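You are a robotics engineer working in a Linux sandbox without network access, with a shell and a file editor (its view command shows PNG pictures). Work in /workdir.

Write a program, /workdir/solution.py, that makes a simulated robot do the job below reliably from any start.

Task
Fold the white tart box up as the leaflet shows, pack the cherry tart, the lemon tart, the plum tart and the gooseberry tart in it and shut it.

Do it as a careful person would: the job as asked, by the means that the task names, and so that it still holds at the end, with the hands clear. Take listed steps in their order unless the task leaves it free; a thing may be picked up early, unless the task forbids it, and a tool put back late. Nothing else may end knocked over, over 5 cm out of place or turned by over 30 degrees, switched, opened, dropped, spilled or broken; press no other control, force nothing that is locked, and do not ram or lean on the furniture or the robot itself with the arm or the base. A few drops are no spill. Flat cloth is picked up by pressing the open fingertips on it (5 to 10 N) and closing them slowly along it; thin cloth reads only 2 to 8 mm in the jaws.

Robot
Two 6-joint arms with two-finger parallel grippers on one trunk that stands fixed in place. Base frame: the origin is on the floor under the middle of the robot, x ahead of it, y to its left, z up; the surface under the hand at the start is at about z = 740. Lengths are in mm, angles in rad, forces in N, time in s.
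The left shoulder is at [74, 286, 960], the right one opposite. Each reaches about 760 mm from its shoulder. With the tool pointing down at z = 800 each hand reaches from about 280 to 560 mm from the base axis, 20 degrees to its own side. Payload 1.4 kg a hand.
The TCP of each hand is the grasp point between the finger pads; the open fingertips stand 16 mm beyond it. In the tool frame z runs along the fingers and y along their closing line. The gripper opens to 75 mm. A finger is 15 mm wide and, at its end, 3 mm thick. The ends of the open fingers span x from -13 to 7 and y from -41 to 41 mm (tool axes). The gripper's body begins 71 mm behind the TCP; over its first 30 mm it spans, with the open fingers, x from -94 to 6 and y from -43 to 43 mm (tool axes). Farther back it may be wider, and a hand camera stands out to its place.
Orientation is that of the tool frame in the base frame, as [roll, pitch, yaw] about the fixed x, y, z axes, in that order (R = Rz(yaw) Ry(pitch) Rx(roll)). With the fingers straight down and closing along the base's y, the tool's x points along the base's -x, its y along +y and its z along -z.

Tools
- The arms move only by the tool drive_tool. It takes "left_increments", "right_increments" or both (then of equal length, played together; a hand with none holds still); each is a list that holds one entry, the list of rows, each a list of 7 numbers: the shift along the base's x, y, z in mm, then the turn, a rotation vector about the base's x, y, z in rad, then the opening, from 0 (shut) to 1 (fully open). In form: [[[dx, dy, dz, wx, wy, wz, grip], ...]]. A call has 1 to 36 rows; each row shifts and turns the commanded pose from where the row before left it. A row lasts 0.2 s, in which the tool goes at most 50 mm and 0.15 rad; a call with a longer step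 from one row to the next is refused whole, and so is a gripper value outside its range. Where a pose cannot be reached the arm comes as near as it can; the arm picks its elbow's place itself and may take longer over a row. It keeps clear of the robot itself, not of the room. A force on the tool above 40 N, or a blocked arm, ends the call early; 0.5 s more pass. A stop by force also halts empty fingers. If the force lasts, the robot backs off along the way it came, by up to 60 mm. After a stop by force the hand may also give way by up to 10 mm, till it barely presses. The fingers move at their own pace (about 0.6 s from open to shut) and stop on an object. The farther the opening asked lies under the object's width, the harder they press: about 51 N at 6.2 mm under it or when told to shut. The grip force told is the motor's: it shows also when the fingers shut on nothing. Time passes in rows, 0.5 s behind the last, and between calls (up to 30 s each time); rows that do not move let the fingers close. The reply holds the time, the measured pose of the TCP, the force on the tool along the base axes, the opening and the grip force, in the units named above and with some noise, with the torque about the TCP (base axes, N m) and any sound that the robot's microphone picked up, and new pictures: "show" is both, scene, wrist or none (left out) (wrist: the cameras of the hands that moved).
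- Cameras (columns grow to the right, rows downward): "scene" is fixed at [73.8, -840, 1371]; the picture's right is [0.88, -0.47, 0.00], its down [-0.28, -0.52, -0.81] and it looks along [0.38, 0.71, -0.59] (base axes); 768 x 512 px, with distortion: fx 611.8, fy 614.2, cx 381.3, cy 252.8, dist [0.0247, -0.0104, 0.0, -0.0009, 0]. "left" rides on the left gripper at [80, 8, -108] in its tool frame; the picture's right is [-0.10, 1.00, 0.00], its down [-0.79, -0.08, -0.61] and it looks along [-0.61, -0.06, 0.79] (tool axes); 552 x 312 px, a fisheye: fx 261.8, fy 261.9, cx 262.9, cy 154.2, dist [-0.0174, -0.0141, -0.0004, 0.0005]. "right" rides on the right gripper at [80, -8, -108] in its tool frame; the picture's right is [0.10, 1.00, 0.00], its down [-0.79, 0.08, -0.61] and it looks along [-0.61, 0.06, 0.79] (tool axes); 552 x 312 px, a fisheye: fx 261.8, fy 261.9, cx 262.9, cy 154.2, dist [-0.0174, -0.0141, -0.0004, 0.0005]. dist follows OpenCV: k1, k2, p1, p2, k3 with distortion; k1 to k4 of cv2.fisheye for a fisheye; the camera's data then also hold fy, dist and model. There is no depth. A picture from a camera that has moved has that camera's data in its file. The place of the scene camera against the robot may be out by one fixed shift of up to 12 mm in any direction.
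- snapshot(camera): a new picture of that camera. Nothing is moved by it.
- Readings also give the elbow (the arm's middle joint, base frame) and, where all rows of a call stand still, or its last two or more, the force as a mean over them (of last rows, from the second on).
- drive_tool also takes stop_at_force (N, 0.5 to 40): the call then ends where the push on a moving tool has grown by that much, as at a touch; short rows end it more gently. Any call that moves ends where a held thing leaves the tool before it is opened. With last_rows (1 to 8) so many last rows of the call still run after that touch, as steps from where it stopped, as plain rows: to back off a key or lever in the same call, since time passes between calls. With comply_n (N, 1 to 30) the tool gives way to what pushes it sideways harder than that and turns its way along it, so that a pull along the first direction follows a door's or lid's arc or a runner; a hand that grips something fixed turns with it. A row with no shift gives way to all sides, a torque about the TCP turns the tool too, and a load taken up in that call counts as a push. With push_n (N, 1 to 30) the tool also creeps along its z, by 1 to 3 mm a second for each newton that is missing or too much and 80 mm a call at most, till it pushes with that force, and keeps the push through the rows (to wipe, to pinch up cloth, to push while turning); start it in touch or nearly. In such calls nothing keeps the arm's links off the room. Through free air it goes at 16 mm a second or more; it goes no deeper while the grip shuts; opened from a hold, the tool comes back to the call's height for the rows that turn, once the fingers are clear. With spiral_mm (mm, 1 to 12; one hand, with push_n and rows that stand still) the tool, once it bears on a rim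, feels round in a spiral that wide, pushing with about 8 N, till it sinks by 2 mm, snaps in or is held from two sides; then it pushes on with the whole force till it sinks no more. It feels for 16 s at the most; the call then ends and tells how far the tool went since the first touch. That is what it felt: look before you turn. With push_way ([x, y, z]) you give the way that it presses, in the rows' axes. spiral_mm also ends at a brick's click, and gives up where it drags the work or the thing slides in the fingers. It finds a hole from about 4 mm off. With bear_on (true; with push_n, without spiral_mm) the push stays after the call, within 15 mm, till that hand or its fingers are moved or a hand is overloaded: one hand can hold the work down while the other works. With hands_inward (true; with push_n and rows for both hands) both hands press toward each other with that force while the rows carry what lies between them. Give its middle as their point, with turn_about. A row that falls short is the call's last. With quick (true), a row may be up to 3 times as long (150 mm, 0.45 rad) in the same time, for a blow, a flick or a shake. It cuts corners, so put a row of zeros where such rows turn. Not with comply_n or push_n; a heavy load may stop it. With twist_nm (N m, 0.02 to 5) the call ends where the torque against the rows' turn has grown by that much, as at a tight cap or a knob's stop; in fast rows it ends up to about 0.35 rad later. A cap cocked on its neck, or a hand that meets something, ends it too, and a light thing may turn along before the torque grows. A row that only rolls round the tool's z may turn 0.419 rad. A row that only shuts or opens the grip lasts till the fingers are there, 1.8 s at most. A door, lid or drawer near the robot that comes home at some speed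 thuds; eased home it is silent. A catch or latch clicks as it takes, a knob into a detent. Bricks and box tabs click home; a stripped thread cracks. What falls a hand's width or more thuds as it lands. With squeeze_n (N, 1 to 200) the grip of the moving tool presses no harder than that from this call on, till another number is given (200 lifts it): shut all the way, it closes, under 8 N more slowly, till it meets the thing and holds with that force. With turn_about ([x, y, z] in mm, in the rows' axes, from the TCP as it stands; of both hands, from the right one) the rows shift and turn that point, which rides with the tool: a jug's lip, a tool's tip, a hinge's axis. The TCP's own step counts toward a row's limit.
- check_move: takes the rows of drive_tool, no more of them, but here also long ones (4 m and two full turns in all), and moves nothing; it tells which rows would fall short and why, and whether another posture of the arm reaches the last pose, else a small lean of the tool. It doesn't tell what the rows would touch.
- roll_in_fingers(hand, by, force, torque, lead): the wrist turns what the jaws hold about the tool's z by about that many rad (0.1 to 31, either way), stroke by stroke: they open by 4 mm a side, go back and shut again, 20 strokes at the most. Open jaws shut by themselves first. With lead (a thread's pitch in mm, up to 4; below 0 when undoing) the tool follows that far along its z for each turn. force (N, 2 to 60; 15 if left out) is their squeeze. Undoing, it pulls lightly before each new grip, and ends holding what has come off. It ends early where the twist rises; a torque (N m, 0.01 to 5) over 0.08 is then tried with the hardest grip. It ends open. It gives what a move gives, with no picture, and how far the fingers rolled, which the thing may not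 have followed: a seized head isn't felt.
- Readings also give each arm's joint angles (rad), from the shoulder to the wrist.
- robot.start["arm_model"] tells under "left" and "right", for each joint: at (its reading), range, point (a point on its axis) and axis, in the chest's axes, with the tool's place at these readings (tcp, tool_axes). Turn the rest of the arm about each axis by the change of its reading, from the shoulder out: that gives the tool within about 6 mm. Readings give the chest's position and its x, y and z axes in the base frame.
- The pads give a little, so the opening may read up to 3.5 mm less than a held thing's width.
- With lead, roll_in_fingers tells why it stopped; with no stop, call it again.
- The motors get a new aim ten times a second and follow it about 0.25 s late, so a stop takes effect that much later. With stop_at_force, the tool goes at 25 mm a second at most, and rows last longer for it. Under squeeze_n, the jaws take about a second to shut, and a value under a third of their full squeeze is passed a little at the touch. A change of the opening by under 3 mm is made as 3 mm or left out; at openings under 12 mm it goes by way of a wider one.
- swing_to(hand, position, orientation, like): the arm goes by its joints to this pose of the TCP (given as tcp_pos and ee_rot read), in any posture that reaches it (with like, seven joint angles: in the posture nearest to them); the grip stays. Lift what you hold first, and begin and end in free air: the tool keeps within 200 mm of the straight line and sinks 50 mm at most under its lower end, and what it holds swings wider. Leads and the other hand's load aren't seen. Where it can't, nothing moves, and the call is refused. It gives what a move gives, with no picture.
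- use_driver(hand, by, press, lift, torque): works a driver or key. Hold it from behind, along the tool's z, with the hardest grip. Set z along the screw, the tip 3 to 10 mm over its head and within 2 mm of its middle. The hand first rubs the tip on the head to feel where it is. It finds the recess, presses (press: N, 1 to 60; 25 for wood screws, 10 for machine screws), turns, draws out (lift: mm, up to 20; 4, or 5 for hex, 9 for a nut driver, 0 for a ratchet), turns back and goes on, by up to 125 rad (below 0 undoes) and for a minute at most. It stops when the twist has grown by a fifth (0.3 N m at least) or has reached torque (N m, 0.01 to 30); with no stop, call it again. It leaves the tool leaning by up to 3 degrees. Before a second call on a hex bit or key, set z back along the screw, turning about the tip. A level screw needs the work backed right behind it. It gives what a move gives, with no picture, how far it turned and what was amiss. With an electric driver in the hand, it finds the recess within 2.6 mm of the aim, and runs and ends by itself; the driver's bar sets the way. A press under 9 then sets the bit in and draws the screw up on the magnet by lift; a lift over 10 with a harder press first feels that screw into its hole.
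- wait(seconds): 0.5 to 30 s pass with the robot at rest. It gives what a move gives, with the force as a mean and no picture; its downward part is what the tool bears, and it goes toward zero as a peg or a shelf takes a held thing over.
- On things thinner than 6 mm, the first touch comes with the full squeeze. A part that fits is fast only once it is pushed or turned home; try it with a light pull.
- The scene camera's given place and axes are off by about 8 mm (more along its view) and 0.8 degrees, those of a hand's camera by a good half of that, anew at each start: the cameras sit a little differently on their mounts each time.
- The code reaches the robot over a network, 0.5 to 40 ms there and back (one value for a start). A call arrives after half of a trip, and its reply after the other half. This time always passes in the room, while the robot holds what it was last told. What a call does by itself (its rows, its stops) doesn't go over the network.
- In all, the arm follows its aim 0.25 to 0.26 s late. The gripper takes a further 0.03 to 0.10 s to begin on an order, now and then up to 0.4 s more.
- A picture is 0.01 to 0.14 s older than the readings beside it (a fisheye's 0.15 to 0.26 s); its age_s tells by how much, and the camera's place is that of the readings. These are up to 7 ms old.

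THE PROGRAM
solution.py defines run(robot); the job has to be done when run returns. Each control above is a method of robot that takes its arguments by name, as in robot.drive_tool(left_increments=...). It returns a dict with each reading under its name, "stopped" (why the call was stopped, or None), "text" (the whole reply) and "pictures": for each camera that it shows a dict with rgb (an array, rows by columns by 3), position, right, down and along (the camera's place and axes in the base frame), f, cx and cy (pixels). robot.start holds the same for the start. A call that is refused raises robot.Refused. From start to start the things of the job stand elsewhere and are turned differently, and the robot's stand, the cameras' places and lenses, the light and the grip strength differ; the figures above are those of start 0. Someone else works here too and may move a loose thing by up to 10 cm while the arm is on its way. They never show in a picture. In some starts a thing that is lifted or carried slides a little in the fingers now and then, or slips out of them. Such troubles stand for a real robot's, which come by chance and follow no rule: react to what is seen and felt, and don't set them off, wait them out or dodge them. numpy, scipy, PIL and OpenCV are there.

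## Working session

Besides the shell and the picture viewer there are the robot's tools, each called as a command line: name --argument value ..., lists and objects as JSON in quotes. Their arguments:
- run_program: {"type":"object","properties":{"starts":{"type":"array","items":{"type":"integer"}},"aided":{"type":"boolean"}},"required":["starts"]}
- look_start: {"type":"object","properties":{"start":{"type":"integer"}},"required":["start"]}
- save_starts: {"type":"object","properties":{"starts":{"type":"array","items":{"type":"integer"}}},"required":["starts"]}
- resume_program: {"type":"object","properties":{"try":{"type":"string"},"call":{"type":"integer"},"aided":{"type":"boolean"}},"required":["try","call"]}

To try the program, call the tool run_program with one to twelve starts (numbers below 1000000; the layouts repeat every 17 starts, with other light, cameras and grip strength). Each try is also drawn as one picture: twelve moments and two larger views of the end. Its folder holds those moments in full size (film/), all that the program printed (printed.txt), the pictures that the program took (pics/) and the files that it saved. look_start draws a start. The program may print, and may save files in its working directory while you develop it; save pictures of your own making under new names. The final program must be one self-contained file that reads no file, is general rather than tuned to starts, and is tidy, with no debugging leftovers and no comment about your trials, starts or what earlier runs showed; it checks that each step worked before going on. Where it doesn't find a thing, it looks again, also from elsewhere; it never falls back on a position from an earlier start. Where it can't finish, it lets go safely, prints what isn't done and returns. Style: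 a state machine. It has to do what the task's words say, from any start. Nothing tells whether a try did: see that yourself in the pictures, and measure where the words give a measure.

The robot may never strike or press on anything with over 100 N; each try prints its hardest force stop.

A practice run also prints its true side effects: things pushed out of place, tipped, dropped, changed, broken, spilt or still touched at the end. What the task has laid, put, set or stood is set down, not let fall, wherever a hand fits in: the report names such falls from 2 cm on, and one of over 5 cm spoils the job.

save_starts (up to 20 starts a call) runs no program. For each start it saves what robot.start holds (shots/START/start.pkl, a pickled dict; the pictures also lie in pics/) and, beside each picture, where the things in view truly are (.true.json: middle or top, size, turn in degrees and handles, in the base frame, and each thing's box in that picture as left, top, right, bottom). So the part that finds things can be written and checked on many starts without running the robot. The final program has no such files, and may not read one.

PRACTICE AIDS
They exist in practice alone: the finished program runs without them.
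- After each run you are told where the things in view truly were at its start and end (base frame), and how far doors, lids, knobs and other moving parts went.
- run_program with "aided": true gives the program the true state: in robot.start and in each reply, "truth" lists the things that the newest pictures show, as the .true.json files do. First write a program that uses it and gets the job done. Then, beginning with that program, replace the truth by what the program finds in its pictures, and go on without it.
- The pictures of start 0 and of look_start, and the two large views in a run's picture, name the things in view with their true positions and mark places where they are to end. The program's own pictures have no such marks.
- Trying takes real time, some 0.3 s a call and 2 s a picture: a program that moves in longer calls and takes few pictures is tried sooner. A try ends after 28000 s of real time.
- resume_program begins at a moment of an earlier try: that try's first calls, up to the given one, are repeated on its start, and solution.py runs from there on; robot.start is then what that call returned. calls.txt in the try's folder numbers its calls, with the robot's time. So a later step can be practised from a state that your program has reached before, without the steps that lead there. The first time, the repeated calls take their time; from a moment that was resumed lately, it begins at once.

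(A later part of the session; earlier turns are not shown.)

run_program --starts '[105,108,111,112,113,115,116,117,118,119,129,130]' --aided true

```text
start 105: the program ran to its end; ended at 1955 s after 933 calls; force stops 0; side effects: none; picture: runs/111_start105/film.png
truly, at the start (base frame, mm): white tart box middle [397.0, -11.0, 741.0], turned 150.0 degrees; cherry tart middle [326.0, 274.0, 750.0], turned 111.0 degrees; white tart box inside top [396.0, -13.0, 743.0], turned 150.0 degrees; lemon tart middle [484.0, 353.0, 750.0], turned 47.0 degrees; plum tart middle [375.0, -460.0, 750.0], turned 68.0 degrees; gooseberry tart middle [444.0, -302.0, 750.0], turned -10.0 degrees; white tart box left lid wing middle [367.0, -252.0, 741.0], turned to 0.0 degrees (shut 90.0, open 0.0); white tart box left back ear middle [432.0, -162.0, 741.0], turned to 0.0 degrees (shut 90.0, open 0.0); white tart box back wall middle [340.0, -108.0, 741.0], turned to -0.0 degrees (shut 90.0, open 0.0); white tart box lid middle [285.0, -200.0, 741.0], turned to 0.0 degrees (shut 90.0, open 0.0); white tart box right front ear middle [361.0, 140.0, 741.0], turned to -0.0 degrees (shut 90.0, open 0.0); white tart box right side middle [304.0, 43.0, 741.0], turned to 0.0 degrees (shut 90.0, open 0.0); white tart box left side middle [489.0, -66.0, 741.0], turned to -0.0 degrees (shut 90.0, open 0.0); white tart box lid flap middle [233.0, -288.0, 741.0], turned to 0.0 degrees (shut 90.0, open 0.0); white tart box right lid wing middle [200.0, -154.0, 741.0], turned to 0.0 degrees (shut 90.0, open 0.0); white tart box right back ear middle [248.0, -53.0, 741.0], turned to 0.0 degrees (shut 90.0, open 0.0)
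truly, at the end (base frame, mm): white tart box middle [377.0, -1.0, 741.0], turned 174.0 degrees; white tart box wall top middle [385.0, 83.0, 793.0], turned to 82.3 degrees (shut 90.0, open 0.0); white tart box front wall middle [385.0, 86.0, 767.0], turned to 89.5 degrees (shut 90.0, open 0.0); white tart box inner wall middle [385.0, 79.0, 768.0], turned to 96.9 degrees (shut 90.0, open 0.0); white tart box lid flap middle [384.0, 74.0, 773.0], turned to 87.7 degrees (shut 90.0, open 0.0); white tart box right back ear middle [316.0, -78.0, 767.0], turned to 89.5 degrees (shut 90.0, open 0.0); white tart box back wall middle [368.0, -88.0, 767.0], turned to 87.5 degrees (shut 90.0, open 0.0); white tart box right side middle [295.0, 7.0, 767.0], turned to 89.2 degrees (shut 90.0, open 0.0); white tart box right lid wing middle [299.0, 3.0, 774.0], turned to 87.8 degrees (shut 90.0, open 0.0); white tart box lid middle [376.0, -8.0, 793.0], turned to 91.9 degrees (shut 90.0, open 0.0)
truly, parts that move: white tart box left lid wing turns from 90 (shut) to 0 (open) degrees: 0 at the start, 0 to 154.5 on the way, 91.8 at the end; white tart box left back ear turns from 90 (shut) to 0 (open) degrees: 0 at the start, -1.6 to 151.6 on the way, 89.5 at the end; white tart box back wall turns from 90 (shut) to 0 (open) degrees: -0 at the start, -0.7 to 90.5 on the way, 87.5 at the end; white tart box lid turns from 90 (shut) to 0 (open) degrees: 0 at the start, -1.6 to 91.9 on the way, 91.9 at the end; white tart box right front ear turns from 90 (shut) to 0 (open) degrees: -0 at the start, -1.3 to 152.1 on the way, 89.6 at the end; white tart box right side turns from 90 (shut) to 0 (open) degrees: 0 at the start, 0 to 132.9 on the way, 89.2 at the end; white tart box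 left side turns from 90 (shut) to 0 (open) degrees: -0 at the start, -0.1 to 135.1 on the way, 89.2 at the end; white tart box lid flap turns from 90 (shut) to 0 (open) degrees: 0 at the start, 0 to 114 on the way, 87.7 at the end
The box is folded, packed and shut.

start 108: the program ran to its end; ended at 2324 s after 1205 calls; force stops 0; side effects: none; picture: runs/111_start108/film.png
truly, at the start (base frame, mm): white tart box middle [347.0, 43.0, 741.0], turned 174.0 degrees; cherry tart middle [350.0, 306.0, 750.0], turned 8.0 degrees; white tart box inside top [347.0, 41.0, 743.0], turned 174.0 degrees; lemon tart middle [482.0, 314.0, 750.0], turned -10.0 degrees; plum tart middle [283.0, -355.0, 750.0], turned 31.0 degrees; gooseberry tart middle [433.0, -400.0, 750.0], turned -162.0 degrees; white tart box wall top middle [361.0, 183.0, 741.0], turned to -0.0 degrees (shut 90.0, open 0.0); white tart box inner wall middle [364.0, 212.0, 741.0], turned to -0.0 degrees (shut 90.0, open 0.0); white tart box front wall middle [358.0, 155.0, 741.0], turned to -0.0 degrees (shut 90.0, open 0.0); white tart box lid middle [325.0, -175.0, 741.0], turned to 0.0 degrees (shut 90.0, open 0.0); white tart box back wall middle [336.0, -69.0, 741.0], turned to -0.0 degrees (shut 90.0, open 0.0); white tart box right lid wing middle [228.0, -169.0, 741.0], turned to 0.0 degrees (shut 90.0, open 0.0); white tart box left front ear middle [465.0, 144.0, 741.0], turned to -0.0 degrees (shut 90.0, open 0.0); white tart box right back ear middle [229.0, -57.0, 741.0], turned to 0.0 degrees (shut 90.0, open 0.0); white tart box right front ear middle [252.0, 166.0, 741.0], turned to -0.0 degrees (shut 90.0, open 0.0); white tart box left lid wing middle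 [421.0, -188.0, 741.0], turned to 0.0 degrees (shut 90.0, open 0.0)
truly, at the end (base frame, mm): white tart box middle [383.0, 1.0, 741.0], turned -178.0 degrees; white tart box wall top middle [379.0, 84.0, 793.0], turned to 88.8 degrees (shut 90.0, open 0.0); white tart box lid flap middle [380.0, 75.0, 789.0], turned to 90.9 degrees (shut 90.0, open 0.0); white tart box front wall middle [379.0, 88.0, 767.0], turned to 89.4 degrees (shut 90.0, open 0.0); white tart box right back ear middle [333.0, -85.0, 767.0], turned to 89.4 degrees (shut 90.0, open 0.0); white tart box back wall middle [386.0, -87.0, 767.0], turned to 87.0 degrees (shut 90.0, open 0.0); white tart box right lid wing middle [305.0, -5.0, 782.0], turned to 87.7 degrees (shut 90.0, open 0.0); white tart box lid middle [383.0, -7.0, 801.0], turned to 86.9 degrees (shut 90.0, open 0.0); white tart box right side middle [301.0, -3.0, 767.0], turned to 89.1 degrees (shut 90.0, open 0.0)
truly, parts that move: white tart box wall top turns from 90 (shut) to 0 (open) degrees: -0 at the start, -0.1 to 105.8 on the way, 88.8 at the end; white tart box inner wall turns from 90 (shut) to 0 (open) degrees: -0 at the start, -0 to 109.5 on the way, 90.4 at the end; white tart box front wall turns from 90 (shut) to 0 (open) degrees: -0 at the start, -0.7 to 90.2 on the way, 89.4 at the end; white tart box lid turns from 90 (shut) to 0 (open) degrees: 0 at the start, -4.9 to 86.9 on the way, 86.9 at the end; white tart box back wall turns from 90 (shut) to 0 (open) degrees: -0 at the start, -0.6 to 90.5 on the way, 87 at the end; white tart box right lid wing turns from 90 (shut) to 0 (open) degrees: 0 at the start, 0 to 142.7 on the way, 87.7 at the end; white tart box left front ear turns from 90 (shut)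 to 0 (open) degrees: -0 at the start, -3.3 to 151.5 on the way, 89.6 at the end; white tart box right back ear turns from 90 (shut) to 0 (open) degrees: 0 at the start, 0 to 152.4 on the way, 89.4 at the end
Stopped: could not shut the lid. Not done: shut the lid.

start 111: the program ran to its end; ended at 1868 s after 889 calls; force stops 0; side effects: none; picture: runs/111_start111/film.png
truly, at the start (base frame, mm): white tart box middle [417.0, 9.0, 741.0], turned -163.0 degrees; cherry tart middle [307.0, 273.0, 750.0], turned 173.0 degrees; white tart box inside top [418.0, 8.0, 743.0], turned -163.0 degrees; lemon tart middle [459.0, 341.0, 750.0], turned -108.0 degrees; plum tart middle [340.0, -315.0, 750.0], turned 61.0 degrees; gooseberry tart middle [498.0, -465.0, 750.0], turned 66.0 degrees; white tart box right front ear middle [282.0, 85.0, 741.0], turned to -0.0 degrees (shut 90.0, open 0.0); white tart box wall top middle [375.0, 144.0, 741.0], turned to -0.0 degrees (shut 90.0, open 0.0); white tart box inner wall middle [367.0, 171.0, 741.0], turned to -0.0 degrees (shut 90.0, open 0.0); white tart box front wall middle [384.0, 116.0, 741.0], turned to -0.0 degrees (shut 90.0, open 0.0); white tart box right side middle [315.0, -23.0, 741.0], turned to -0.0 degrees (shut 90.0, open 0.0); white tart box left front ear middle [486.0, 148.0, 741.0], turned to -0.0 degrees (shut 90.0, open 0.0); white tart box right back ear middle [349.0, -129.0, 741.0], turned to 0.0 degrees (shut 90.0, open 0.0); white tart box right lid wing middle [391.0, -232.0, 741.0], turned to 0.0 degrees (shut 90.0, open 0.0); white tart box left side middle [520.0, 41.0, 741.0], turned to -0.0 degrees (shut 90.0, open 0.0); white tart box back wall middle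 [451.0, -98.0, 741.0], turned to -0.0 degrees (shut 90.0, open 0.0)
truly, at the end (base frame, mm): white tart box middle [368.0, -17.0, 741.0], turned -180.0 degrees; white tart box right back ear middle [315.0, -101.0, 767.0], turned to 89.4 degrees (shut 90.0, open 0.0); white tart box back wall middle [369.0, -105.0, 767.0], turned to 87.5 degrees (shut 90.0, open 0.0); white tart box wall top middle [368.0, 66.0, 793.0], turned to 85.5 degrees (shut 90.0, open 0.0); white tart box front wall middle [368.0, 70.0, 767.0], turned to 89.4 degrees (shut 90.0, open 0.0); white tart box inner wall middle [368.0, 62.0, 768.0], turned to 93.7 degrees (shut 90.0, open 0.0); white tart box lid flap middle [368.0, 58.0, 773.0], turned to 87.5 degrees (shut 90.0, open 0.0); white tart box right lid wing middle [291.0, -21.0, 773.0], turned to 87.8 degrees (shut 90.0, open 0.0); white tart box lid middle [368.0, -24.0, 793.0], turned to 92.1 degrees (shut 90.0, open 0.0); white tart box right side middle [286.0, -17.0, 767.0], turned to 89.2 degrees (shut 90.0, open 0.0)
truly, parts that move: white tart box right front ear turns from 90 (shut) to 0 (open) degrees: -0 at the start, -0 to 152.2 on the way, 89.6 at the end; white tart box wall top turns from 90 (shut) to 0 (open) degrees: -0 at the start, -0.1 to 131.5 on the way, 85.5 at the end; white tart box inner wall turns from 90 (shut) to 0 (open) degrees: -0 at the start, -0 to 110.5 on the way, 93.7 at the end; white tart box front wall turns from 90 (shut) to 0 (open) degrees: -0 at the start, -1.7 to 90.5 on the way, 89.4 at the end; white tart box right side turns from 90 (shut) to 0 (open) degrees: -0 at the start, -0 to 129.5 on the way, 89.2 at the end; white tart box left front ear turns from 90 (shut) to 0 (open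) degrees: -0 at the start, -0.8 to 151.3 on the way, 89.6 at the end; white tart box right back ear turns from 90 (shut) to 0 (open) degrees: 0 at the start, 0 to 151.1 on the way, 89.4 at the end; white tart box right lid wing turns from 90 (shut) to 0 (open) degrees: 0 at the start, 0 to 142.6 on the way, 87.8 at the end
The box is folded, packed and shut.

start 112: the program ran to its end; ended at 1891 s after 886 calls; force stops 0; side effects: none; picture: runs/111_start112/film.png
truly, at the start (base frame, mm): white tart box middle [470.0, -90.0, 741.0], turned -160.0 degrees; cherry tart middle [412.0, 238.0, 750.0], turned 17.0 degrees; white tart box inside top [470.0, -92.0, 743.0], turned -160.0 degrees; lemon tart middle [570.0, 330.0, 750.0], turned -44.0 degrees; plum tart middle [409.0, -449.0, 750.0], turned -56.0 degrees; gooseberry tart middle [722.0, -441.0, 750.0], turned -77.0 degrees; white tart box right back ear middle [407.0, -232.0, 741.0], turned to 0.0 degrees (shut 90.0, open 0.0); white tart box right side middle [369.0, -127.0, 741.0], turned to 0.0 degrees (shut 90.0, open 0.0); white tart box inner wall middle [412.0, 69.0, 741.0], turned to -0.0 degrees (shut 90.0, open 0.0); white tart box wall top middle [422.0, 43.0, 741.0], turned to -0.0 degrees (shut 90.0, open 0.0); white tart box right front ear middle [331.0, -21.0, 741.0], turned to -0.0 degrees (shut 90.0, open 0.0); white tart box front wall middle [431.0, 16.0, 741.0], turned to -0.0 degrees (shut 90.0, open 0.0); white tart box right lid wing middle [454.0, -332.0, 741.0], turned to 0.0 degrees (shut 90.0, open 0.0); white tart box back wall middle [508.0, -196.0, 741.0], turned to -0.0 degrees (shut 90.0, open 0.0); white tart box left front ear middle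 [532.0, 52.0, 741.0], turned to -0.0 degrees (shut 90.0, open 0.0); white tart box lid middle [544.0, -296.0, 741.0], turned to 0.0 degrees (shut 90.0, open 0.0)
truly, at the end (base frame, mm): white tart box middle [416.0, -19.0, 741.0], turned -176.0 degrees; white tart box wall top middle [410.0, 65.0, 793.0], turned to 79.8 degrees (shut 90.0, open 0.0); white tart box front wall middle [410.0, 68.0, 767.0], turned to 89.5 degrees (shut 90.0, open 0.0); white tart box back wall middle [422.0, -106.0, 767.0], turned to 87.6 degrees (shut 90.0, open 0.0); white tart box inner wall middle [410.0, 61.0, 769.0], turned to 99.3 degrees (shut 90.0, open 0.0); white tart box lid flap middle [411.0, 56.0, 768.0], turned to 86.2 degrees (shut 90.0, open 0.0); white tart box right lid wing middle [339.0, -28.0, 771.0], turned to 88.8 degrees (shut 90.0, open 0.0); white tart box right side middle [334.0, -24.0, 767.0], turned to 89.4 degrees (shut 90.0, open 0.0); white tart box lid middle [416.0, -26.0, 791.0], turned to 93.5 degrees (shut 90.0, open 0.0)
truly, parts that move: white tart box right back ear turns from 90 (shut) to 0 (open) degrees: 0 at the start, -2.5 to 152.1 on the way, 89.7 at the end; white tart box right side turns from 90 (shut) to 0 (open) degrees: 0 at the start, 0 to 135.7 on the way, 89.4 at the end; white tart box inner wall turns from 90 (shut) to 0 (open) degrees: -0 at the start, -0 to 135.4 on the way, 99.3 at the end; white tart box wall top turns from 90 (shut) to 0 (open) degrees: -0 at the start, -0.1 to 81.7 on the way, 79.8 at the end; white tart box right front ear turns from 90 (shut) to 0 (open) degrees: -0 at the start, -2.5 to 151.6 on the way, 89.6 at the end; white tart box front wall turns from 90 (shut) to 0 (open) degrees: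 -0 at the start, -0.2 to 90.6 on the way, 89.5 at the end; white tart box right lid wing turns from 90 (shut) to 0 (open) degrees: 0 at the start, 0 to 149.4 on the way, 88.8 at the end; white tart box back wall turns from 90 (shut) to 0 (open) degrees: -0 at the start, -0.7 to 90.5 on the way, 87.6 at the end
The box is folded, packed and shut.

start 113: the program ran to its end; ended at 2027 s after 974 calls; force stops 0; side effects: none; picture: runs/111_start113/film.png
truly, at the start (base frame, mm): white tart box middle [456.0, 37.0, 741.0], turned -177.0 degrees; cherry tart middle [392.0, 442.0, 750.0], turned 79.0 degrees; white tart box inside top [456.0, 35.0, 743.0], turned -177.0 degrees; lemon tart middle [623.0, 300.0, 750.0], turned -90.0 degrees; plum tart middle [535.0, -403.0, 750.0], turned -133.0 degrees; gooseberry tart middle [393.0, -406.0, 750.0], turned 123.0 degrees; white tart box lid flap middle [474.0, -284.0, 741.0], turned to 0.0 degrees (shut 90.0, open 0.0); white tart box right lid wing middle [372.0, -191.0, 741.0], turned to 0.0 degrees (shut 90.0, open 0.0); white tart box inner wall middle [447.0, 206.0, 741.0], turned to -0.0 degrees (shut 90.0, open 0.0); white tart box wall top middle [449.0, 178.0, 741.0], turned to -0.0 degrees (shut 90.0, open 0.0); white tart box right front ear middle [343.0, 144.0, 741.0], turned to -0.0 degrees (shut 90.0, open 0.0); white tart box lid middle [468.0, -182.0, 741.0], turned to 0.0 degrees (shut 90.0, open 0.0); white tart box front wall middle [450.0, 149.0, 741.0], turned to -0.0 degrees (shut 90.0, open 0.0)
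truly, at the end (base frame, mm): white tart box middle [404.0, 1.0, 741.0], turned 178.0 degrees; white tart box wall top middle [407.0, 84.0, 793.0], turned to 81.1 degrees (shut 90.0, open 0.0); white tart box front wall middle [407.0, 87.0, 767.0], turned to 89.5 degrees (shut 90.0, open 0.0); white tart box inner wall middle [407.0, 80.0, 768.0], turned to 98.0 degrees (shut 90.0, open 0.0); white tart box lid flap middle [407.0, 76.0, 771.0], turned to 87.0 degrees (shut 90.0, open 0.0); white tart box back wall middle [401.0, -87.0, 767.0], turned to 87.6 degrees (shut 90.0, open 0.0); white tart box right side middle [322.0, 4.0, 767.0], turned to 89.3 degrees (shut 90.0, open 0.0); white tart box right lid wing middle [326.0, 0.0, 772.0], turned to 87.9 degrees (shut 90.0, open 0.0)
truly, parts that move: white tart box lid flap turns from 90 (shut) to 0 (open) degrees: 0 at the start, 0 to 110.9 on the way, 87 at the end; white tart box right lid wing turns from 90 (shut) to 0 (open) degrees: 0 at the start, 0 to 139.1 on the way, 87.9 at the end; white tart box inner wall turns from 90 (shut) to 0 (open) degrees: -0 at the start, -0 to 138.6 on the way, 98 at the end; white tart box wall top turns from 90 (shut) to 0 (open) degrees: -0 at the start, -1.5 to 83 on the way, 81.1 at the end; white tart box right front ear turns from 90 (shut) to 0 (open) degrees: -0 at the start, -0 to 152.1 on the way, 89.6 at the end; white tart box lid turns from 90 (shut) to 0 (open) degrees: 0 at the start, -8.3 to 92.8 on the way, 92.8 at the end; white tart box front wall turns from 90 (shut) to 0 (open) degrees: -0 at the start, -1.1 to 90.6 on the way, 89.5 at the end; white tart box right back ear turns from 90 (shut) to 0 (open) degrees: 0 at the start, -1.1 to 149.8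 on the way, 89.6 at the end
The box is folded, packed and shut.

start 115: the program ran to its end; ended at 1760 s after 810 calls; force stops 0; side effects: none; picture: runs/111_start115/film.png
truly, at the start (base frame, mm): white tart box middle [366.0, 30.0, 741.0], turned -178.0 degrees; cherry tart middle [486.0, 382.0, 750.0], turned -74.0 degrees; white tart box inside top [366.0, 28.0, 743.0], turned -178.0 degrees; lemon tart middle [306.0, 267.0, 750.0], turned 4.0 degrees; plum tart middle [325.0, -473.0, 750.0], turned -168.0 degrees; gooseberry tart middle [413.0, -368.0, 750.0], turned 69.0 degrees; white tart box lid middle [373.0, -190.0, 741.0], turned to 0.0 degrees (shut 90.0, open 0.0); white tart box right front ear middle [255.0, 138.0, 741.0], turned to -0.0 degrees (shut 90.0, open 0.0); white tart box right lid wing middle [277.0, -196.0, 741.0], turned to 0.0 degrees (shut 90.0, open 0.0); white tart box front wall middle [362.0, 142.0, 741.0], turned to -0.0 degrees (shut 90.0, open 0.0); white tart box wall top middle [361.0, 171.0, 741.0], turned to -0.0 degrees (shut 90.0, open 0.0); white tart box inner wall middle [360.0, 199.0, 741.0], turned to -0.0 degrees (shut 90.0, open 0.0); white tart box lid flap middle [377.0, -292.0, 741.0], turned to 0.0 degrees (shut 90.0, open 0.0); white tart box right side middle [259.0, 26.0, 741.0], turned to -0.0 degrees (shut 90.0, open 0.0); white tart box back wall middle [370.0, -83.0, 741.0], turned to -0.0 degrees (shut 90.0, open 0.0); white tart box left lid wing middle [470.0, -190.0, 741.0], turned to 0.0 degrees (shut 90.0, open 0.0)
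truly, at the end (base frame, mm): white tart box middle [361.0, 22.0, 741.0], turned -180.0 degrees; white tart box wall top middle [360.0, 105.0, 793.0], turned to 86.8 degrees (shut 90.0, open 0.0); white tart box front wall middle [360.0, 109.0, 767.0], turned to 89.4 degrees (shut 90.0, open 0.0); white tart box inner wall middle [360.0, 102.0, 768.0], turned to 92.4 degrees (shut 90.0, open 0.0); white tart box lid flap middle [360.0, 97.0, 773.0], turned to 87.6 degrees (shut 90.0, open 0.0); white tart box right back ear middle [308.0, -62.0, 767.0], turned to 89.5 degrees (shut 90.0, open 0.0); white tart box back wall middle [361.0, -66.0, 767.0], turned to 87.5 degrees (shut 90.0, open 0.0); white tart box right side middle [279.0, 22.0, 767.0], turned to 89.2 degrees (shut 90.0, open 0.0); white tart box right lid wing middle [283.0, 18.0, 773.0], turned to 88.1 degrees (shut 90.0, open 0.0); white tart box lid middle [361.0, 15.0, 793.0], turned to 92.0 degrees (shut 90.0, open 0.0)
truly, parts that move: white tart box lid turns from 90 (shut) to 0 (open) degrees: 0 at the start, -8.3 to 92 on the way, 92 at the end; white tart box right front ear turns from 90 (shut) to 0 (open) degrees: -0 at the start, -0.3 to 151.8 on the way, 89.6 at the end; white tart box right lid wing turns from 90 (shut) to 0 (open) degrees: 0 at the start, 0 to 148.3 on the way, 88.1 at the end; white tart box front wall turns from 90 (shut) to 0 (open) degrees: -0 at the start, -2.4 to 90.6 on the way, 89.4 at the end; white tart box wall top turns from 90 (shut) to 0 (open) degrees: -0 at the start, -0.9 to 88.7 on the way, 86.8 at the end; white tart box inner wall turns from 90 (shut) to 0 (open) degrees: -0 at the start, -0 to 139.4 on the way, 92.4 at the end; white tart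 box lid flap turns from 90 (shut) to 0 (open) degrees: 0 at the start, 0 to 109.4 on the way, 87.6 at the end; white tart box right side turns from 90 (shut) to 0 (open) degrees: -0 at the start, -0 to 134.3 on the way, 89.2 at the end
The box is folded, packed and shut.

start 116: the program ran to its end; ended at 961 s after 450 calls; force stops 0; side effects: none; picture: runs/111_start116/film.png
truly, at the start (base frame, mm): white tart box middle [415.0, 48.0, 741.0], turned 170.0 degrees; cherry tart middle [440.0, 441.0, 750.0], turned 147.0 degrees; white tart box inside top [414.0, 47.0, 743.0], turned 170.0 degrees; lemon tart middle [543.0, 373.0, 750.0], turned -117.0 degrees; plum tart middle [332.0, -360.0, 750.0], turned -134.0 degrees; gooseberry tart middle [640.0, -308.0, 750.0], turned 64.0 degrees; white tart box right lid wing middle [279.0, -153.0, 741.0], turned to 0.0 degrees (shut 90.0, open 0.0); white tart box lid middle [375.0, -167.0, 741.0], turned to 0.0 degrees (shut 90.0, open 0.0); white tart box right back ear middle [289.0, -42.0, 741.0], turned to 0.0 degrees (shut 90.0, open 0.0); white tart box back wall middle [394.0, -62.0, 741.0], turned to -0.0 degrees (shut 90.0, open 0.0); white tart box lid flap middle [356.0, -268.0, 741.0], turned to 0.0 degrees (shut 90.0, open 0.0); white tart box right front ear middle [330.0, 178.0, 741.0], turned to -0.0 degrees (shut 90.0, open 0.0); white tart box left lid wing middle [469.0, -188.0, 741.0], turned to 0.0 degrees (shut 90.0, open 0.0); white tart box right side middle [309.0, 68.0, 741.0], turned to -0.0 degrees (shut 90.0, open 0.0); white tart box left back ear middle [499.0, -81.0, 741.0], turned to 0.0 degrees (shut 90.0, open 0.0); white tart box front wall middle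 [435.0, 159.0, 741.0], turned to -0.0 degrees (shut 90.0, open 0.0)
truly, at the end (base frame, mm): white tart box middle [380.0, 12.0, 742.0], turned -178.0 degrees; cherry tart middle [440.0, 441.0, 750.0], turned 147.0 degrees; white tart box inside top [380.0, 11.0, 743.0], turned -178.0 degrees; lemon tart middle [543.0, 373.0, 750.0], turned -117.0 degrees; plum tart middle [398.0, -418.0, 750.0], turned -116.0 degrees; gooseberry tart middle [640.0, -308.0, 750.0], turned 64.0 degrees; white tart box lid flap middle [393.0, -309.0, 742.0], turned to 0.0 degrees (shut 90.0, open 0.0); white tart box right lid wing middle [292.0, -214.0, 742.0], turned to 0.1 degrees (shut 90.0, open 0.0); white tart box lid middle [389.0, -207.0, 741.0], turned to 0.8 degrees (shut 90.0, open 0.0); white tart box inner wall middle [373.0, 182.0, 742.0], turned to 0.1 degrees (shut 90.0, open 0.0); white tart box wall top middle [374.0, 153.0, 742.0], turned to -0.1 degrees (shut 90.0, open 0.0); white tart box left lid wing middle [486.0, -206.0, 742.0], turned to 0.0 degrees (shut 90.0, open 0.0); white tart box right front ear middle [318.0, 93.0, 773.0], turned to 91.0 degrees (shut 90.0, open 0.0); white tart box front wall middle [376.0, 124.0, 742.0], turned to 0.5 degrees (shut 90.0, open 0.0); white tart box right back ear middle [324.0, -73.0, 774.0], turned to 91.1 degrees (shut 90.0, open 0.0); white tart box back wall middle [385.0, -100.0, 742.0], turned to -1.1 degrees (shut 90.0, open 0.0)
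truly, parts that move: white tart box right lid wing turns from 90 (shut) to 0 (open) degrees: 0 at the start, 0 to 0.1 on the way, 0.1 at the end; white tart box lid turns from 90 (shut) to 0 (open) degrees: 0 at the start, -0.1 to 1.8 on the way, 0.8 at the end; white tart box right back ear turns from 90 (shut) to 0 (open) degrees: 0 at the start, -0.5 to 152.2 on the way, 91.1 at the end; white tart box back wall turns from 90 (shut) to 0 (open) degrees: -0 at the start, -2.3 to 0.3 on the way, -1.1 at the end; white tart box lid flap turns from 90 (shut) to 0 (open) degrees: 0 at the start, 0 to 0 on the way, 0 at the end; white tart box right front ear turns from 90 (shut) to 0 (open) degrees: -0 at the start, -0.5 to 152 on the way, 91 at the end; white tart box left lid wing turns from 90 (shut) to 0 (open) degrees: 0 at the start, 0 to 0 on the way, 0 at the end; white tart box right side turns from 90 (shut) to 0 (open) degrees: -0 at the start, -0 to 134.4 on the way, 76.6 at the end
Stopped: could not fold in the near front ear. Not done: fold in the near front ear, crease the inner wall, raise the front wall, lock the front wall, fold the far wing, fold the near wing, fold the flap, crease the back wall, raise the lid, pack the tarts, shut the lid.

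start 117: the program ran to its end; ended at 1638 s after 778 calls; force stops 0; side effects: none; picture: runs/111_start117/film.png
truly, at the start (base frame, mm): white tart box middle [340.0, 121.0, 741.0], turned 165.0 degrees; cherry tart middle [421.0, 389.0, 750.0], turned 89.0 degrees; white tart box inside top [339.0, 119.0, 743.0], turned 165.0 degrees; lemon tart middle [333.0, 401.0, 750.0], turned 115.0 degrees; plum tart middle [515.0, -316.0, 750.0], turned -91.0 degrees; gooseberry tart middle [324.0, -411.0, 750.0], turned -37.0 degrees; white tart box front wall middle [368.0, 229.0, 741.0], turned to -0.0 degrees (shut 90.0, open 0.0); white tart box wall top middle [375.0, 257.0, 741.0], turned to -0.0 degrees (shut 90.0, open 0.0); white tart box right front ear middle [264.0, 256.0, 741.0], turned to -0.0 degrees (shut 90.0, open 0.0); white tart box inner wall middle [382.0, 285.0, 741.0], turned to -0.0 degrees (shut 90.0, open 0.0); white tart box right side middle [236.0, 148.0, 741.0], turned to -0.0 degrees (shut 90.0, open 0.0); white tart box left front ear middle [472.0, 203.0, 741.0], turned to -0.0 degrees (shut 90.0, open 0.0); white tart box left side middle [444.0, 94.0, 741.0], turned to -0.0 degrees (shut 90.0, open 0.0); white tart box back wall middle [312.0, 12.0, 741.0], turned to -0.0 degrees (shut 90.0, open 0.0); white tart box right back ear middle [208.0, 39.0, 741.0], turned to 0.0 degrees (shut 90.0, open 0.0); white tart box left back ear middle [415.0, -14.0, 741.0], turned to 0.0 degrees (shut 90.0, open 0.0)
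truly, at the end (base frame, mm): white tart box middle [375.0, 25.0, 741.0], turned -175.0 degrees; white tart box wall top middle [367.0, 108.0, 793.0], turned to 88.4 degrees (shut 90.0, open 0.0); white tart box front wall middle [367.0, 111.0, 767.0], turned to 89.4 degrees (shut 90.0, open 0.0); white tart box inner wall middle [368.0, 104.0, 768.0], turned to 90.8 degrees (shut 90.0, open 0.0); white tart box lid flap middle [368.0, 100.0, 772.0], turned to 87.4 degrees (shut 90.0, open 0.0); white tart box right back ear middle [330.0, -63.0, 767.0], turned to 89.4 degrees (shut 90.0, open 0.0); white tart box back wall middle [383.0, -62.0, 767.0], turned to 87.5 degrees (shut 90.0, open 0.0); white tart box lid middle [376.0, 18.0, 793.0], turned to 92.2 degrees (shut 90.0, open 0.0); white tart box right side middle [294.0, 17.0, 767.0], turned to 89.2 degrees (shut 90.0, open 0.0); white tart box right lid wing middle [298.0, 14.0, 773.0], turned to 87.8 degrees (shut 90.0, open 0.0)
truly, parts that move: white tart box front wall turns from 90 (shut) to 0 (open) degrees: -0 at the start, -0.3 to 91 on the way, 89.4 at the end; white tart box wall top turns from 90 (shut) to 0 (open) degrees: -0 at the start, -0.8 to 90.2 on the way, 88.4 at the end; white tart box right front ear turns from 90 (shut) to 0 (open) degrees: -0 at the start, -3.7 to 151.7 on the way, 89.6 at the end; white tart box inner wall turns from 90 (shut) to 0 (open) degrees: -0 at the start, -0 to 138.5 on the way, 90.8 at the end; white tart box right side turns from 90 (shut) to 0 (open) degrees: -0 at the start, -0 to 136.3 on the way, 89.2 at the end; white tart box left front ear turns from 90 (shut) to 0 (open) degrees: -0 at the start, -0.2 to 151.4 on the way, 89.6 at the end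; white tart box left side turns from 90 (shut) to 0 (open) degrees: -0 at the start, -0 to 134.2 on the way, 89.2 at the end; white tart box back wall turns from 90 (shut) to 0 (open) degrees: -0 at the start, -4.1 to 90.5 on the way, 87.5 at the end
The box is folded, packed and shut.

start 118: the program ran to its end; ended at 1877 s after 905 calls; force stops 0; side effects: none; picture: runs/111_start118/film.png
truly, at the start (base frame, mm): white tart box middle [396.0, 222.0, 741.0], turned 165.0 degrees; cherry tart middle [536.0, 492.0, 750.0], turned 75.0 degrees; white tart box inside top [395.0, 221.0, 743.0], turned 165.0 degrees; lemon tart middle [289.0, 438.0, 750.0], turned 157.0 degrees; plum tart middle [393.0, -265.0, 750.0], turned 60.0 degrees; gooseberry tart middle [598.0, -164.0, 750.0], turned -82.0 degrees; white tart box right side middle [292.0, 251.0, 741.0], turned to -0.0 degrees (shut 90.0, open 0.0); white tart box right front ear middle [322.0, 359.0, 741.0], turned to -0.0 degrees (shut 90.0, open 0.0); white tart box front wall middle [425.0, 331.0, 741.0], turned to -0.0 degrees (shut 90.0, open 0.0); white tart box wall top middle [433.0, 358.0, 741.0], turned to -0.0 degrees (shut 90.0, open 0.0); white tart box inner wall middle [440.0, 386.0, 741.0], turned to -0.0 degrees (shut 90.0, open 0.0); white tart box right back ear middle [263.0, 143.0, 741.0], turned to 0.0 degrees (shut 90.0, open 0.0); white tart box back wall middle [366.0, 114.0, 741.0], turned to -0.0 degrees (shut 90.0, open 0.0); white tart box left side middle [499.0, 194.0, 741.0], turned to -0.0 degrees (shut 90.0, open 0.0); white tart box left front ear middle [528.0, 303.0, 741.0], turned to -0.0 degrees (shut 90.0, open 0.0); white tart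 box left back ear middle [469.0, 86.0, 741.0], turned to 0.0 degrees (shut 90.0, open 0.0)
truly, at the end (base frame, mm): white tart box middle [383.0, 24.0, 741.0], turned 179.0 degrees; white tart box wall top middle [384.0, 107.0, 793.0], turned to 84.8 degrees (shut 90.0, open 0.0); white tart box front wall middle [384.0, 110.0, 767.0], turned to 89.5 degrees (shut 90.0, open 0.0); white tart box inner wall middle [384.0, 103.0, 768.0], turned to 94.4 degrees (shut 90.0, open 0.0); white tart box lid flap middle [384.0, 99.0, 771.0], turned to 87.1 degrees (shut 90.0, open 0.0); white tart box right back ear middle [328.0, -59.0, 767.0], turned to 89.5 degrees (shut 90.0, open 0.0); white tart box back wall middle [381.0, -64.0, 767.0], turned to 87.5 degrees (shut 90.0, open 0.0); white tart box right side middle [301.0, 25.0, 767.0], turned to 89.3 degrees (shut 90.0, open 0.0); white tart box right lid wing middle [305.0, 21.0, 772.0], turned to 87.9 degrees (shut 90.0, open 0.0); white tart box lid middle [383.0, 16.0, 792.0], turned to 92.6 degrees (shut 90.0, open 0.0)
truly, parts that move: white tart box right side turns from 90 (shut) to 0 (open) degrees: -0 at the start, -0 to 135.5 on the way, 89.3 at the end; white tart box right front ear turns from 90 (shut) to 0 (open) degrees: -0 at the start, -2.2 to 151.9 on the way, 89.6 at the end; white tart box front wall turns from 90 (shut) to 0 (open) degrees: -0 at the start, -0.5 to 90.6 on the way, 89.5 at the end; white tart box wall top turns from 90 (shut) to 0 (open) degrees: -0 at the start, -1.5 to 86.7 on the way, 84.8 at the end; white tart box inner wall turns from 90 (shut) to 0 (open) degrees: -0 at the start, -0 to 136.8 on the way, 94.4 at the end; white tart box right back ear turns from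 90 (shut) to 0 (open) degrees: 0 at the start, -2.2 to 151.7 on the way, 89.5 at the end; white tart box back wall turns from 90 (shut) to 0 (open) degrees: -0 at the start, -0.5 to 90.5 on the way, 87.5 at the end; white tart box left side turns from 90 (shut) to 0 (open) degrees: -0 at the start, -0.1 to 137.4 on the way, 89.3 at the end
The box is folded, packed and shut.

start 119: the program ran to its end; ended at 1930 s after 1034 calls; force stops 12, the hardest at 43 N; side effects: none; picture: runs/111_start119/film.png
truly, at the start (base frame, mm): white tart box middle [400.0, -35.0, 741.0], turned 166.0 degrees; cherry tart middle [277.0, 249.0, 750.0], turned 91.0 degrees; white tart box inside top [400.0, -37.0, 743.0], turned 166.0 degrees; lemon tart middle [389.0, 315.0, 750.0], turned 48.0 degrees; plum tart middle [322.0, -435.0, 750.0], turned 148.0 degrees; gooseberry tart middle [442.0, -520.0, 750.0], turned 14.0 degrees; white tart box lid middle [349.0, -248.0, 741.0], turned to 0.0 degrees (shut 90.0, open 0.0); white tart box right lid wing middle [254.0, -229.0, 741.0], turned to 0.0 degrees (shut 90.0, open 0.0); white tart box back wall middle [374.0, -144.0, 741.0], turned to -0.0 degrees (shut 90.0, open 0.0); white tart box right back ear middle [270.0, -119.0, 741.0], turned to 0.0 degrees (shut 90.0, open 0.0); white tart box lid flap middle [325.0, -348.0, 741.0], turned to 0.0 degrees (shut 90.0, open 0.0); white tart box left lid wing middle [442.0, -274.0, 741.0], turned to 0.0 degrees (shut 90.0, open 0.0); white tart box left back ear middle [478.0, -169.0, 741.0], turned to 0.0 degrees (shut 90.0, open 0.0); white tart box right front ear middle [322.0, 99.0, 741.0], turned to -0.0 degrees (shut 90.0, open 0.0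); white tart box right side middle [296.0, -10.0, 741.0], turned to -0.0 degrees (shut 90.0, open 0.0); white tart box front wall middle [426.0, 74.0, 741.0], turned to -0.0 degrees (shut 90.0, open 0.0)
truly, at the end (base frame, mm): white tart box middle [387.0, 11.0, 741.0], turned 173.0 degrees; white tart box wall top middle [397.0, 94.0, 793.0], turned to 85.2 degrees (shut 90.0, open 0.0); white tart box front wall middle [397.0, 98.0, 767.0], turned to 89.5 degrees (shut 90.0, open 0.0); white tart box inner wall middle [396.0, 91.0, 768.0], turned to 94.0 degrees (shut 90.0, open 0.0); white tart box lid flap middle [396.0, 86.0, 773.0], turned to 87.5 degrees (shut 90.0, open 0.0); white tart box back wall middle [376.0, -76.0, 767.0], turned to 87.5 degrees (shut 90.0, open 0.0); white tart box right side middle [306.0, 21.0, 767.0], turned to 89.2 degrees (shut 90.0, open 0.0); white tart box right lid wing middle [309.0, 17.0, 773.0], turned to 88.6 degrees (shut 90.0, open 0.0); white tart box lid middle [386.0, 4.0, 793.0], turned to 92.1 degrees (shut 90.0, open 0.0)
truly, parts that move: white tart box lid turns from 90 (shut) to 0 (open) degrees: 0 at the start, -11.2 to 92.1 on the way, 92.1 at the end; white tart box right lid wing turns from 90 (shut) to 0 (open) degrees: 0 at the start, 0 to 153.7 on the way, 88.6 at the end; white tart box back wall turns from 90 (shut) to 0 (open) degrees: -0 at the start, -1.7 to 90.5 on the way, 87.5 at the end; white tart box right back ear turns from 90 (shut) to 0 (open) degrees: 0 at the start, -1.5 to 151.3 on the way, 89.4 at the end; white tart box lid flap turns from 90 (shut) to 0 (open) degrees: 0 at the start, 0 to 101.6 on the way, 87.5 at the end; white tart box left lid wing turns from 90 (shut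) to 0 (open) degrees: 0 at the start, 0 to 140.6 on the way, 87.8 at the end; white tart box left back ear turns from 90 (shut) to 0 (open) degrees: 0 at the start, -0.3 to 146.7 on the way, 89.4 at the end; white tart box right front ear turns from 90 (shut) to 0 (open) degrees: -0 at the start, -1.5 to 151.9 on the way, 89.6 at the end
The box is folded, packed and shut.

start 129: the program ran to its end; ended at 1293 s after 578 calls; force stops 0; side effects: none; picture: runs/111_start129/film.png
truly, at the start (base frame, mm): white tart box middle [470.0, -90.0, 741.0], turned -160.0 degrees; cherry tart middle [412.0, 238.0, 750.0], turned 17.0 degrees; white tart box inside top [470.0, -92.0, 743.0], turned -160.0 degrees; lemon tart middle [570.0, 330.0, 750.0], turned -44.0 degrees; plum tart middle [409.0, -449.0, 750.0], turned -56.0 degrees; gooseberry tart middle [722.0, -441.0, 750.0], turned -77.0 degrees; white tart box right front ear middle [331.0, -21.0, 741.0], turned to -0.0 degrees (shut 90.0, open 0.0); white tart box inner wall middle [412.0, 69.0, 741.0], turned to -0.0 degrees (shut 90.0, open 0.0); white tart box wall top middle [422.0, 43.0, 741.0], turned to -0.0 degrees (shut 90.0, open 0.0); white tart box front wall middle [431.0, 16.0, 741.0], turned to -0.0 degrees (shut 90.0, open 0.0); white tart box right side middle [369.0, -127.0, 741.0], turned to 0.0 degrees (shut 90.0, open 0.0); white tart box right back ear middle [407.0, -232.0, 741.0], turned to 0.0 degrees (shut 90.0, open 0.0); white tart box left front ear middle [532.0, 52.0, 741.0], turned to -0.0 degrees (shut 90.0, open 0.0); white tart box right lid wing middle [454.0, -332.0, 741.0], turned to 0.0 degrees (shut 90.0, open 0.0); white tart box back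 wall middle [508.0, -196.0, 741.0], turned to -0.0 degrees (shut 90.0, open 0.0); white tart box left side middle [570.0, -54.0, 741.0], turned to -0.0 degrees (shut 90.0, open 0.0)
truly, at the end (base frame, mm): white tart box middle [390.0, -265.0, 54.0], turned 42.0 degrees; cherry tart middle [412.0, 238.0, 750.0], turned 17.0 degrees; white tart box inside top [391.0, -266.0, 52.0], turned 42.0 degrees; lemon tart middle [570.0, 330.0, 750.0], turned -44.0 degrees; plum tart middle [409.0, -449.0, 750.0], turned -56.0 degrees; gooseberry tart middle [722.0, -441.0, 750.0], turned -77.0 degrees
truly, parts that move: white tart box right front ear turns from 90 (shut) to 0 (open) degrees: -0 at the start, -1.3 to 151.6 on the way, 89.6 at the end; white tart box inner wall turns from 90 (shut) to 0 (open) degrees: -0 at the start, -0 to 110.2 on the way, 90.6 at the end; white tart box wall top turns from 90 (shut) to 0 (open) degrees: -0 at the start, -0.1 to 124.6 on the way, 88.6 at the end; white tart box front wall turns from 90 (shut) to 0 (open) degrees: -0 at the start, -0.1 to 90 on the way, 89.4 at the end; white tart box right side turns from 90 (shut) to 0 (open) degrees: 0 at the start, 0 to 129.6 on the way, 89.1 at the end; white tart box right back ear turns from 90 (shut) to 0 (open) degrees: 0 at the start, -1.3 to 152.3 on the way, 90 at the end; white tart box left front ear turns from 90 (shut) to 0 (open) degrees: -0 at the start, -3.5 to 152.1 on the way, 89.6 at the end; white tart box right lid wing turns from 90 (shut) to 0 (open) degrees: 0 at the start, 0 to 0 on the way, 0 at the end
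Stopped: the carton is not to be seen. Not done: fold the near wing, fold the flap, crease the back wall, raise the lid, pack the tarts, shut the lid.

start 130: the program ran to its end; ended at 1926 s after 914 calls; force stops 0; side effects: none; picture: runs/111_start130/film.png
truly, at the start (base frame, mm): white tart box middle [456.0, 37.0, 741.0], turned -177.0 degrees; cherry tart middle [392.0, 442.0, 750.0], turned 79.0 degrees; white tart box inside top [456.0, 35.0, 743.0], turned -177.0 degrees; lemon tart middle [623.0, 300.0, 750.0], turned -90.0 degrees; plum tart middle [535.0, -404.0, 750.0], turned -133.0 degrees; gooseberry tart middle [393.0, -406.0, 750.0], turned 123.0 degrees; white tart box right back ear middle [355.0, -81.0, 741.0], turned to 0.0 degrees (shut 90.0, open 0.0); white tart box right lid wing middle [372.0, -191.0, 741.0], turned to 0.0 degrees (shut 90.0, open 0.0); white tart box right side middle [349.0, 31.0, 741.0], turned to 0.0 degrees (shut 90.0, open 0.0); white tart box back wall middle [462.0, -75.0, 741.0], turned to -0.0 degrees (shut 90.0, open 0.0); white tart box lid middle [468.0, -182.0, 741.0], turned to 0.0 degrees (shut 90.0, open 0.0); white tart box lid flap middle [474.0, -284.0, 741.0], turned to 0.0 degrees (shut 90.0, open 0.0); white tart box right front ear middle [343.0, 143.0, 741.0], turned to -0.0 degrees (shut 90.0, open 0.0); white tart box left back ear middle [569.0, -69.0, 741.0], turned to 0.0 degrees (shut 90.0, open 0.0); white tart box left lid wing middle [565.0, -180.0, 741.0], turned to 0.0 degrees (shut 90.0, open 0.0); white tart box front wall middle [450.0, 149.0, 741.0], turned to -0.0 degrees (shut 90.0, open 0.0)
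truly, at the end (base frame, mm): white tart box middle [420.0, 1.0, 741.0], turned -179.0 degrees; white tart box wall top middle [418.0, 84.0, 793.0], turned to 88.0 degrees (shut 90.0, open 0.0); white tart box front wall middle [418.0, 88.0, 767.0], turned to 89.4 degrees (shut 90.0, open 0.0); white tart box right back ear middle [369.0, -84.0, 767.0], turned to 89.5 degrees (shut 90.0, open 0.0); white tart box inner wall middle [418.0, 81.0, 768.0], turned to 91.2 degrees (shut 90.0, open 0.0); white tart box lid flap middle [418.0, 76.0, 772.0], turned to 87.2 degrees (shut 90.0, open 0.0); white tart box back wall middle [422.0, -87.0, 767.0], turned to 87.5 degrees (shut 90.0, open 0.0); white tart box right side middle [338.0, -1.0, 767.0], turned to 89.3 degrees (shut 90.0, open 0.0); white tart box right lid wing middle [342.0, -5.0, 773.0], turned to 87.8 degrees (shut 90.0, open 0.0)
truly, parts that move: white tart box right back ear turns from 90 (shut) to 0 (open) degrees: 0 at the start, -0.1 to 152.1 on the way, 89.5 at the end; white tart box right lid wing turns from 90 (shut) to 0 (open) degrees: 0 at the start, 0 to 143.1 on the way, 87.8 at the end; white tart box right side turns from 90 (shut) to 0 (open) degrees: 0 at the start, 0 to 130.8 on the way, 89.3 at the end; white tart box back wall turns from 90 (shut) to 0 (open) degrees: -0 at the start, -1.3 to 90.5 on the way, 87.5 at the end; white tart box lid turns from 90 (shut) to 0 (open) degrees: 0 at the start, -5.7 to 92.4 on the way, 92.4 at the end; white tart box lid flap turns from 90 (shut) to 0 (open) degrees: 0 at the start, 0 to 114.3 on the way, 87.2 at the end; white tart box right front ear turns from 90 (shut) to 0 (open) degrees: -0 at the start, -0 to 151.9 on the way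, 89.6 at the end; white tart box left back ear turns from 90 (shut) to 0 (open) degrees: 0 at the start, -6.6 to 152.2 on the way, 89.5 at the end
The box is folded, packed and shut.
```

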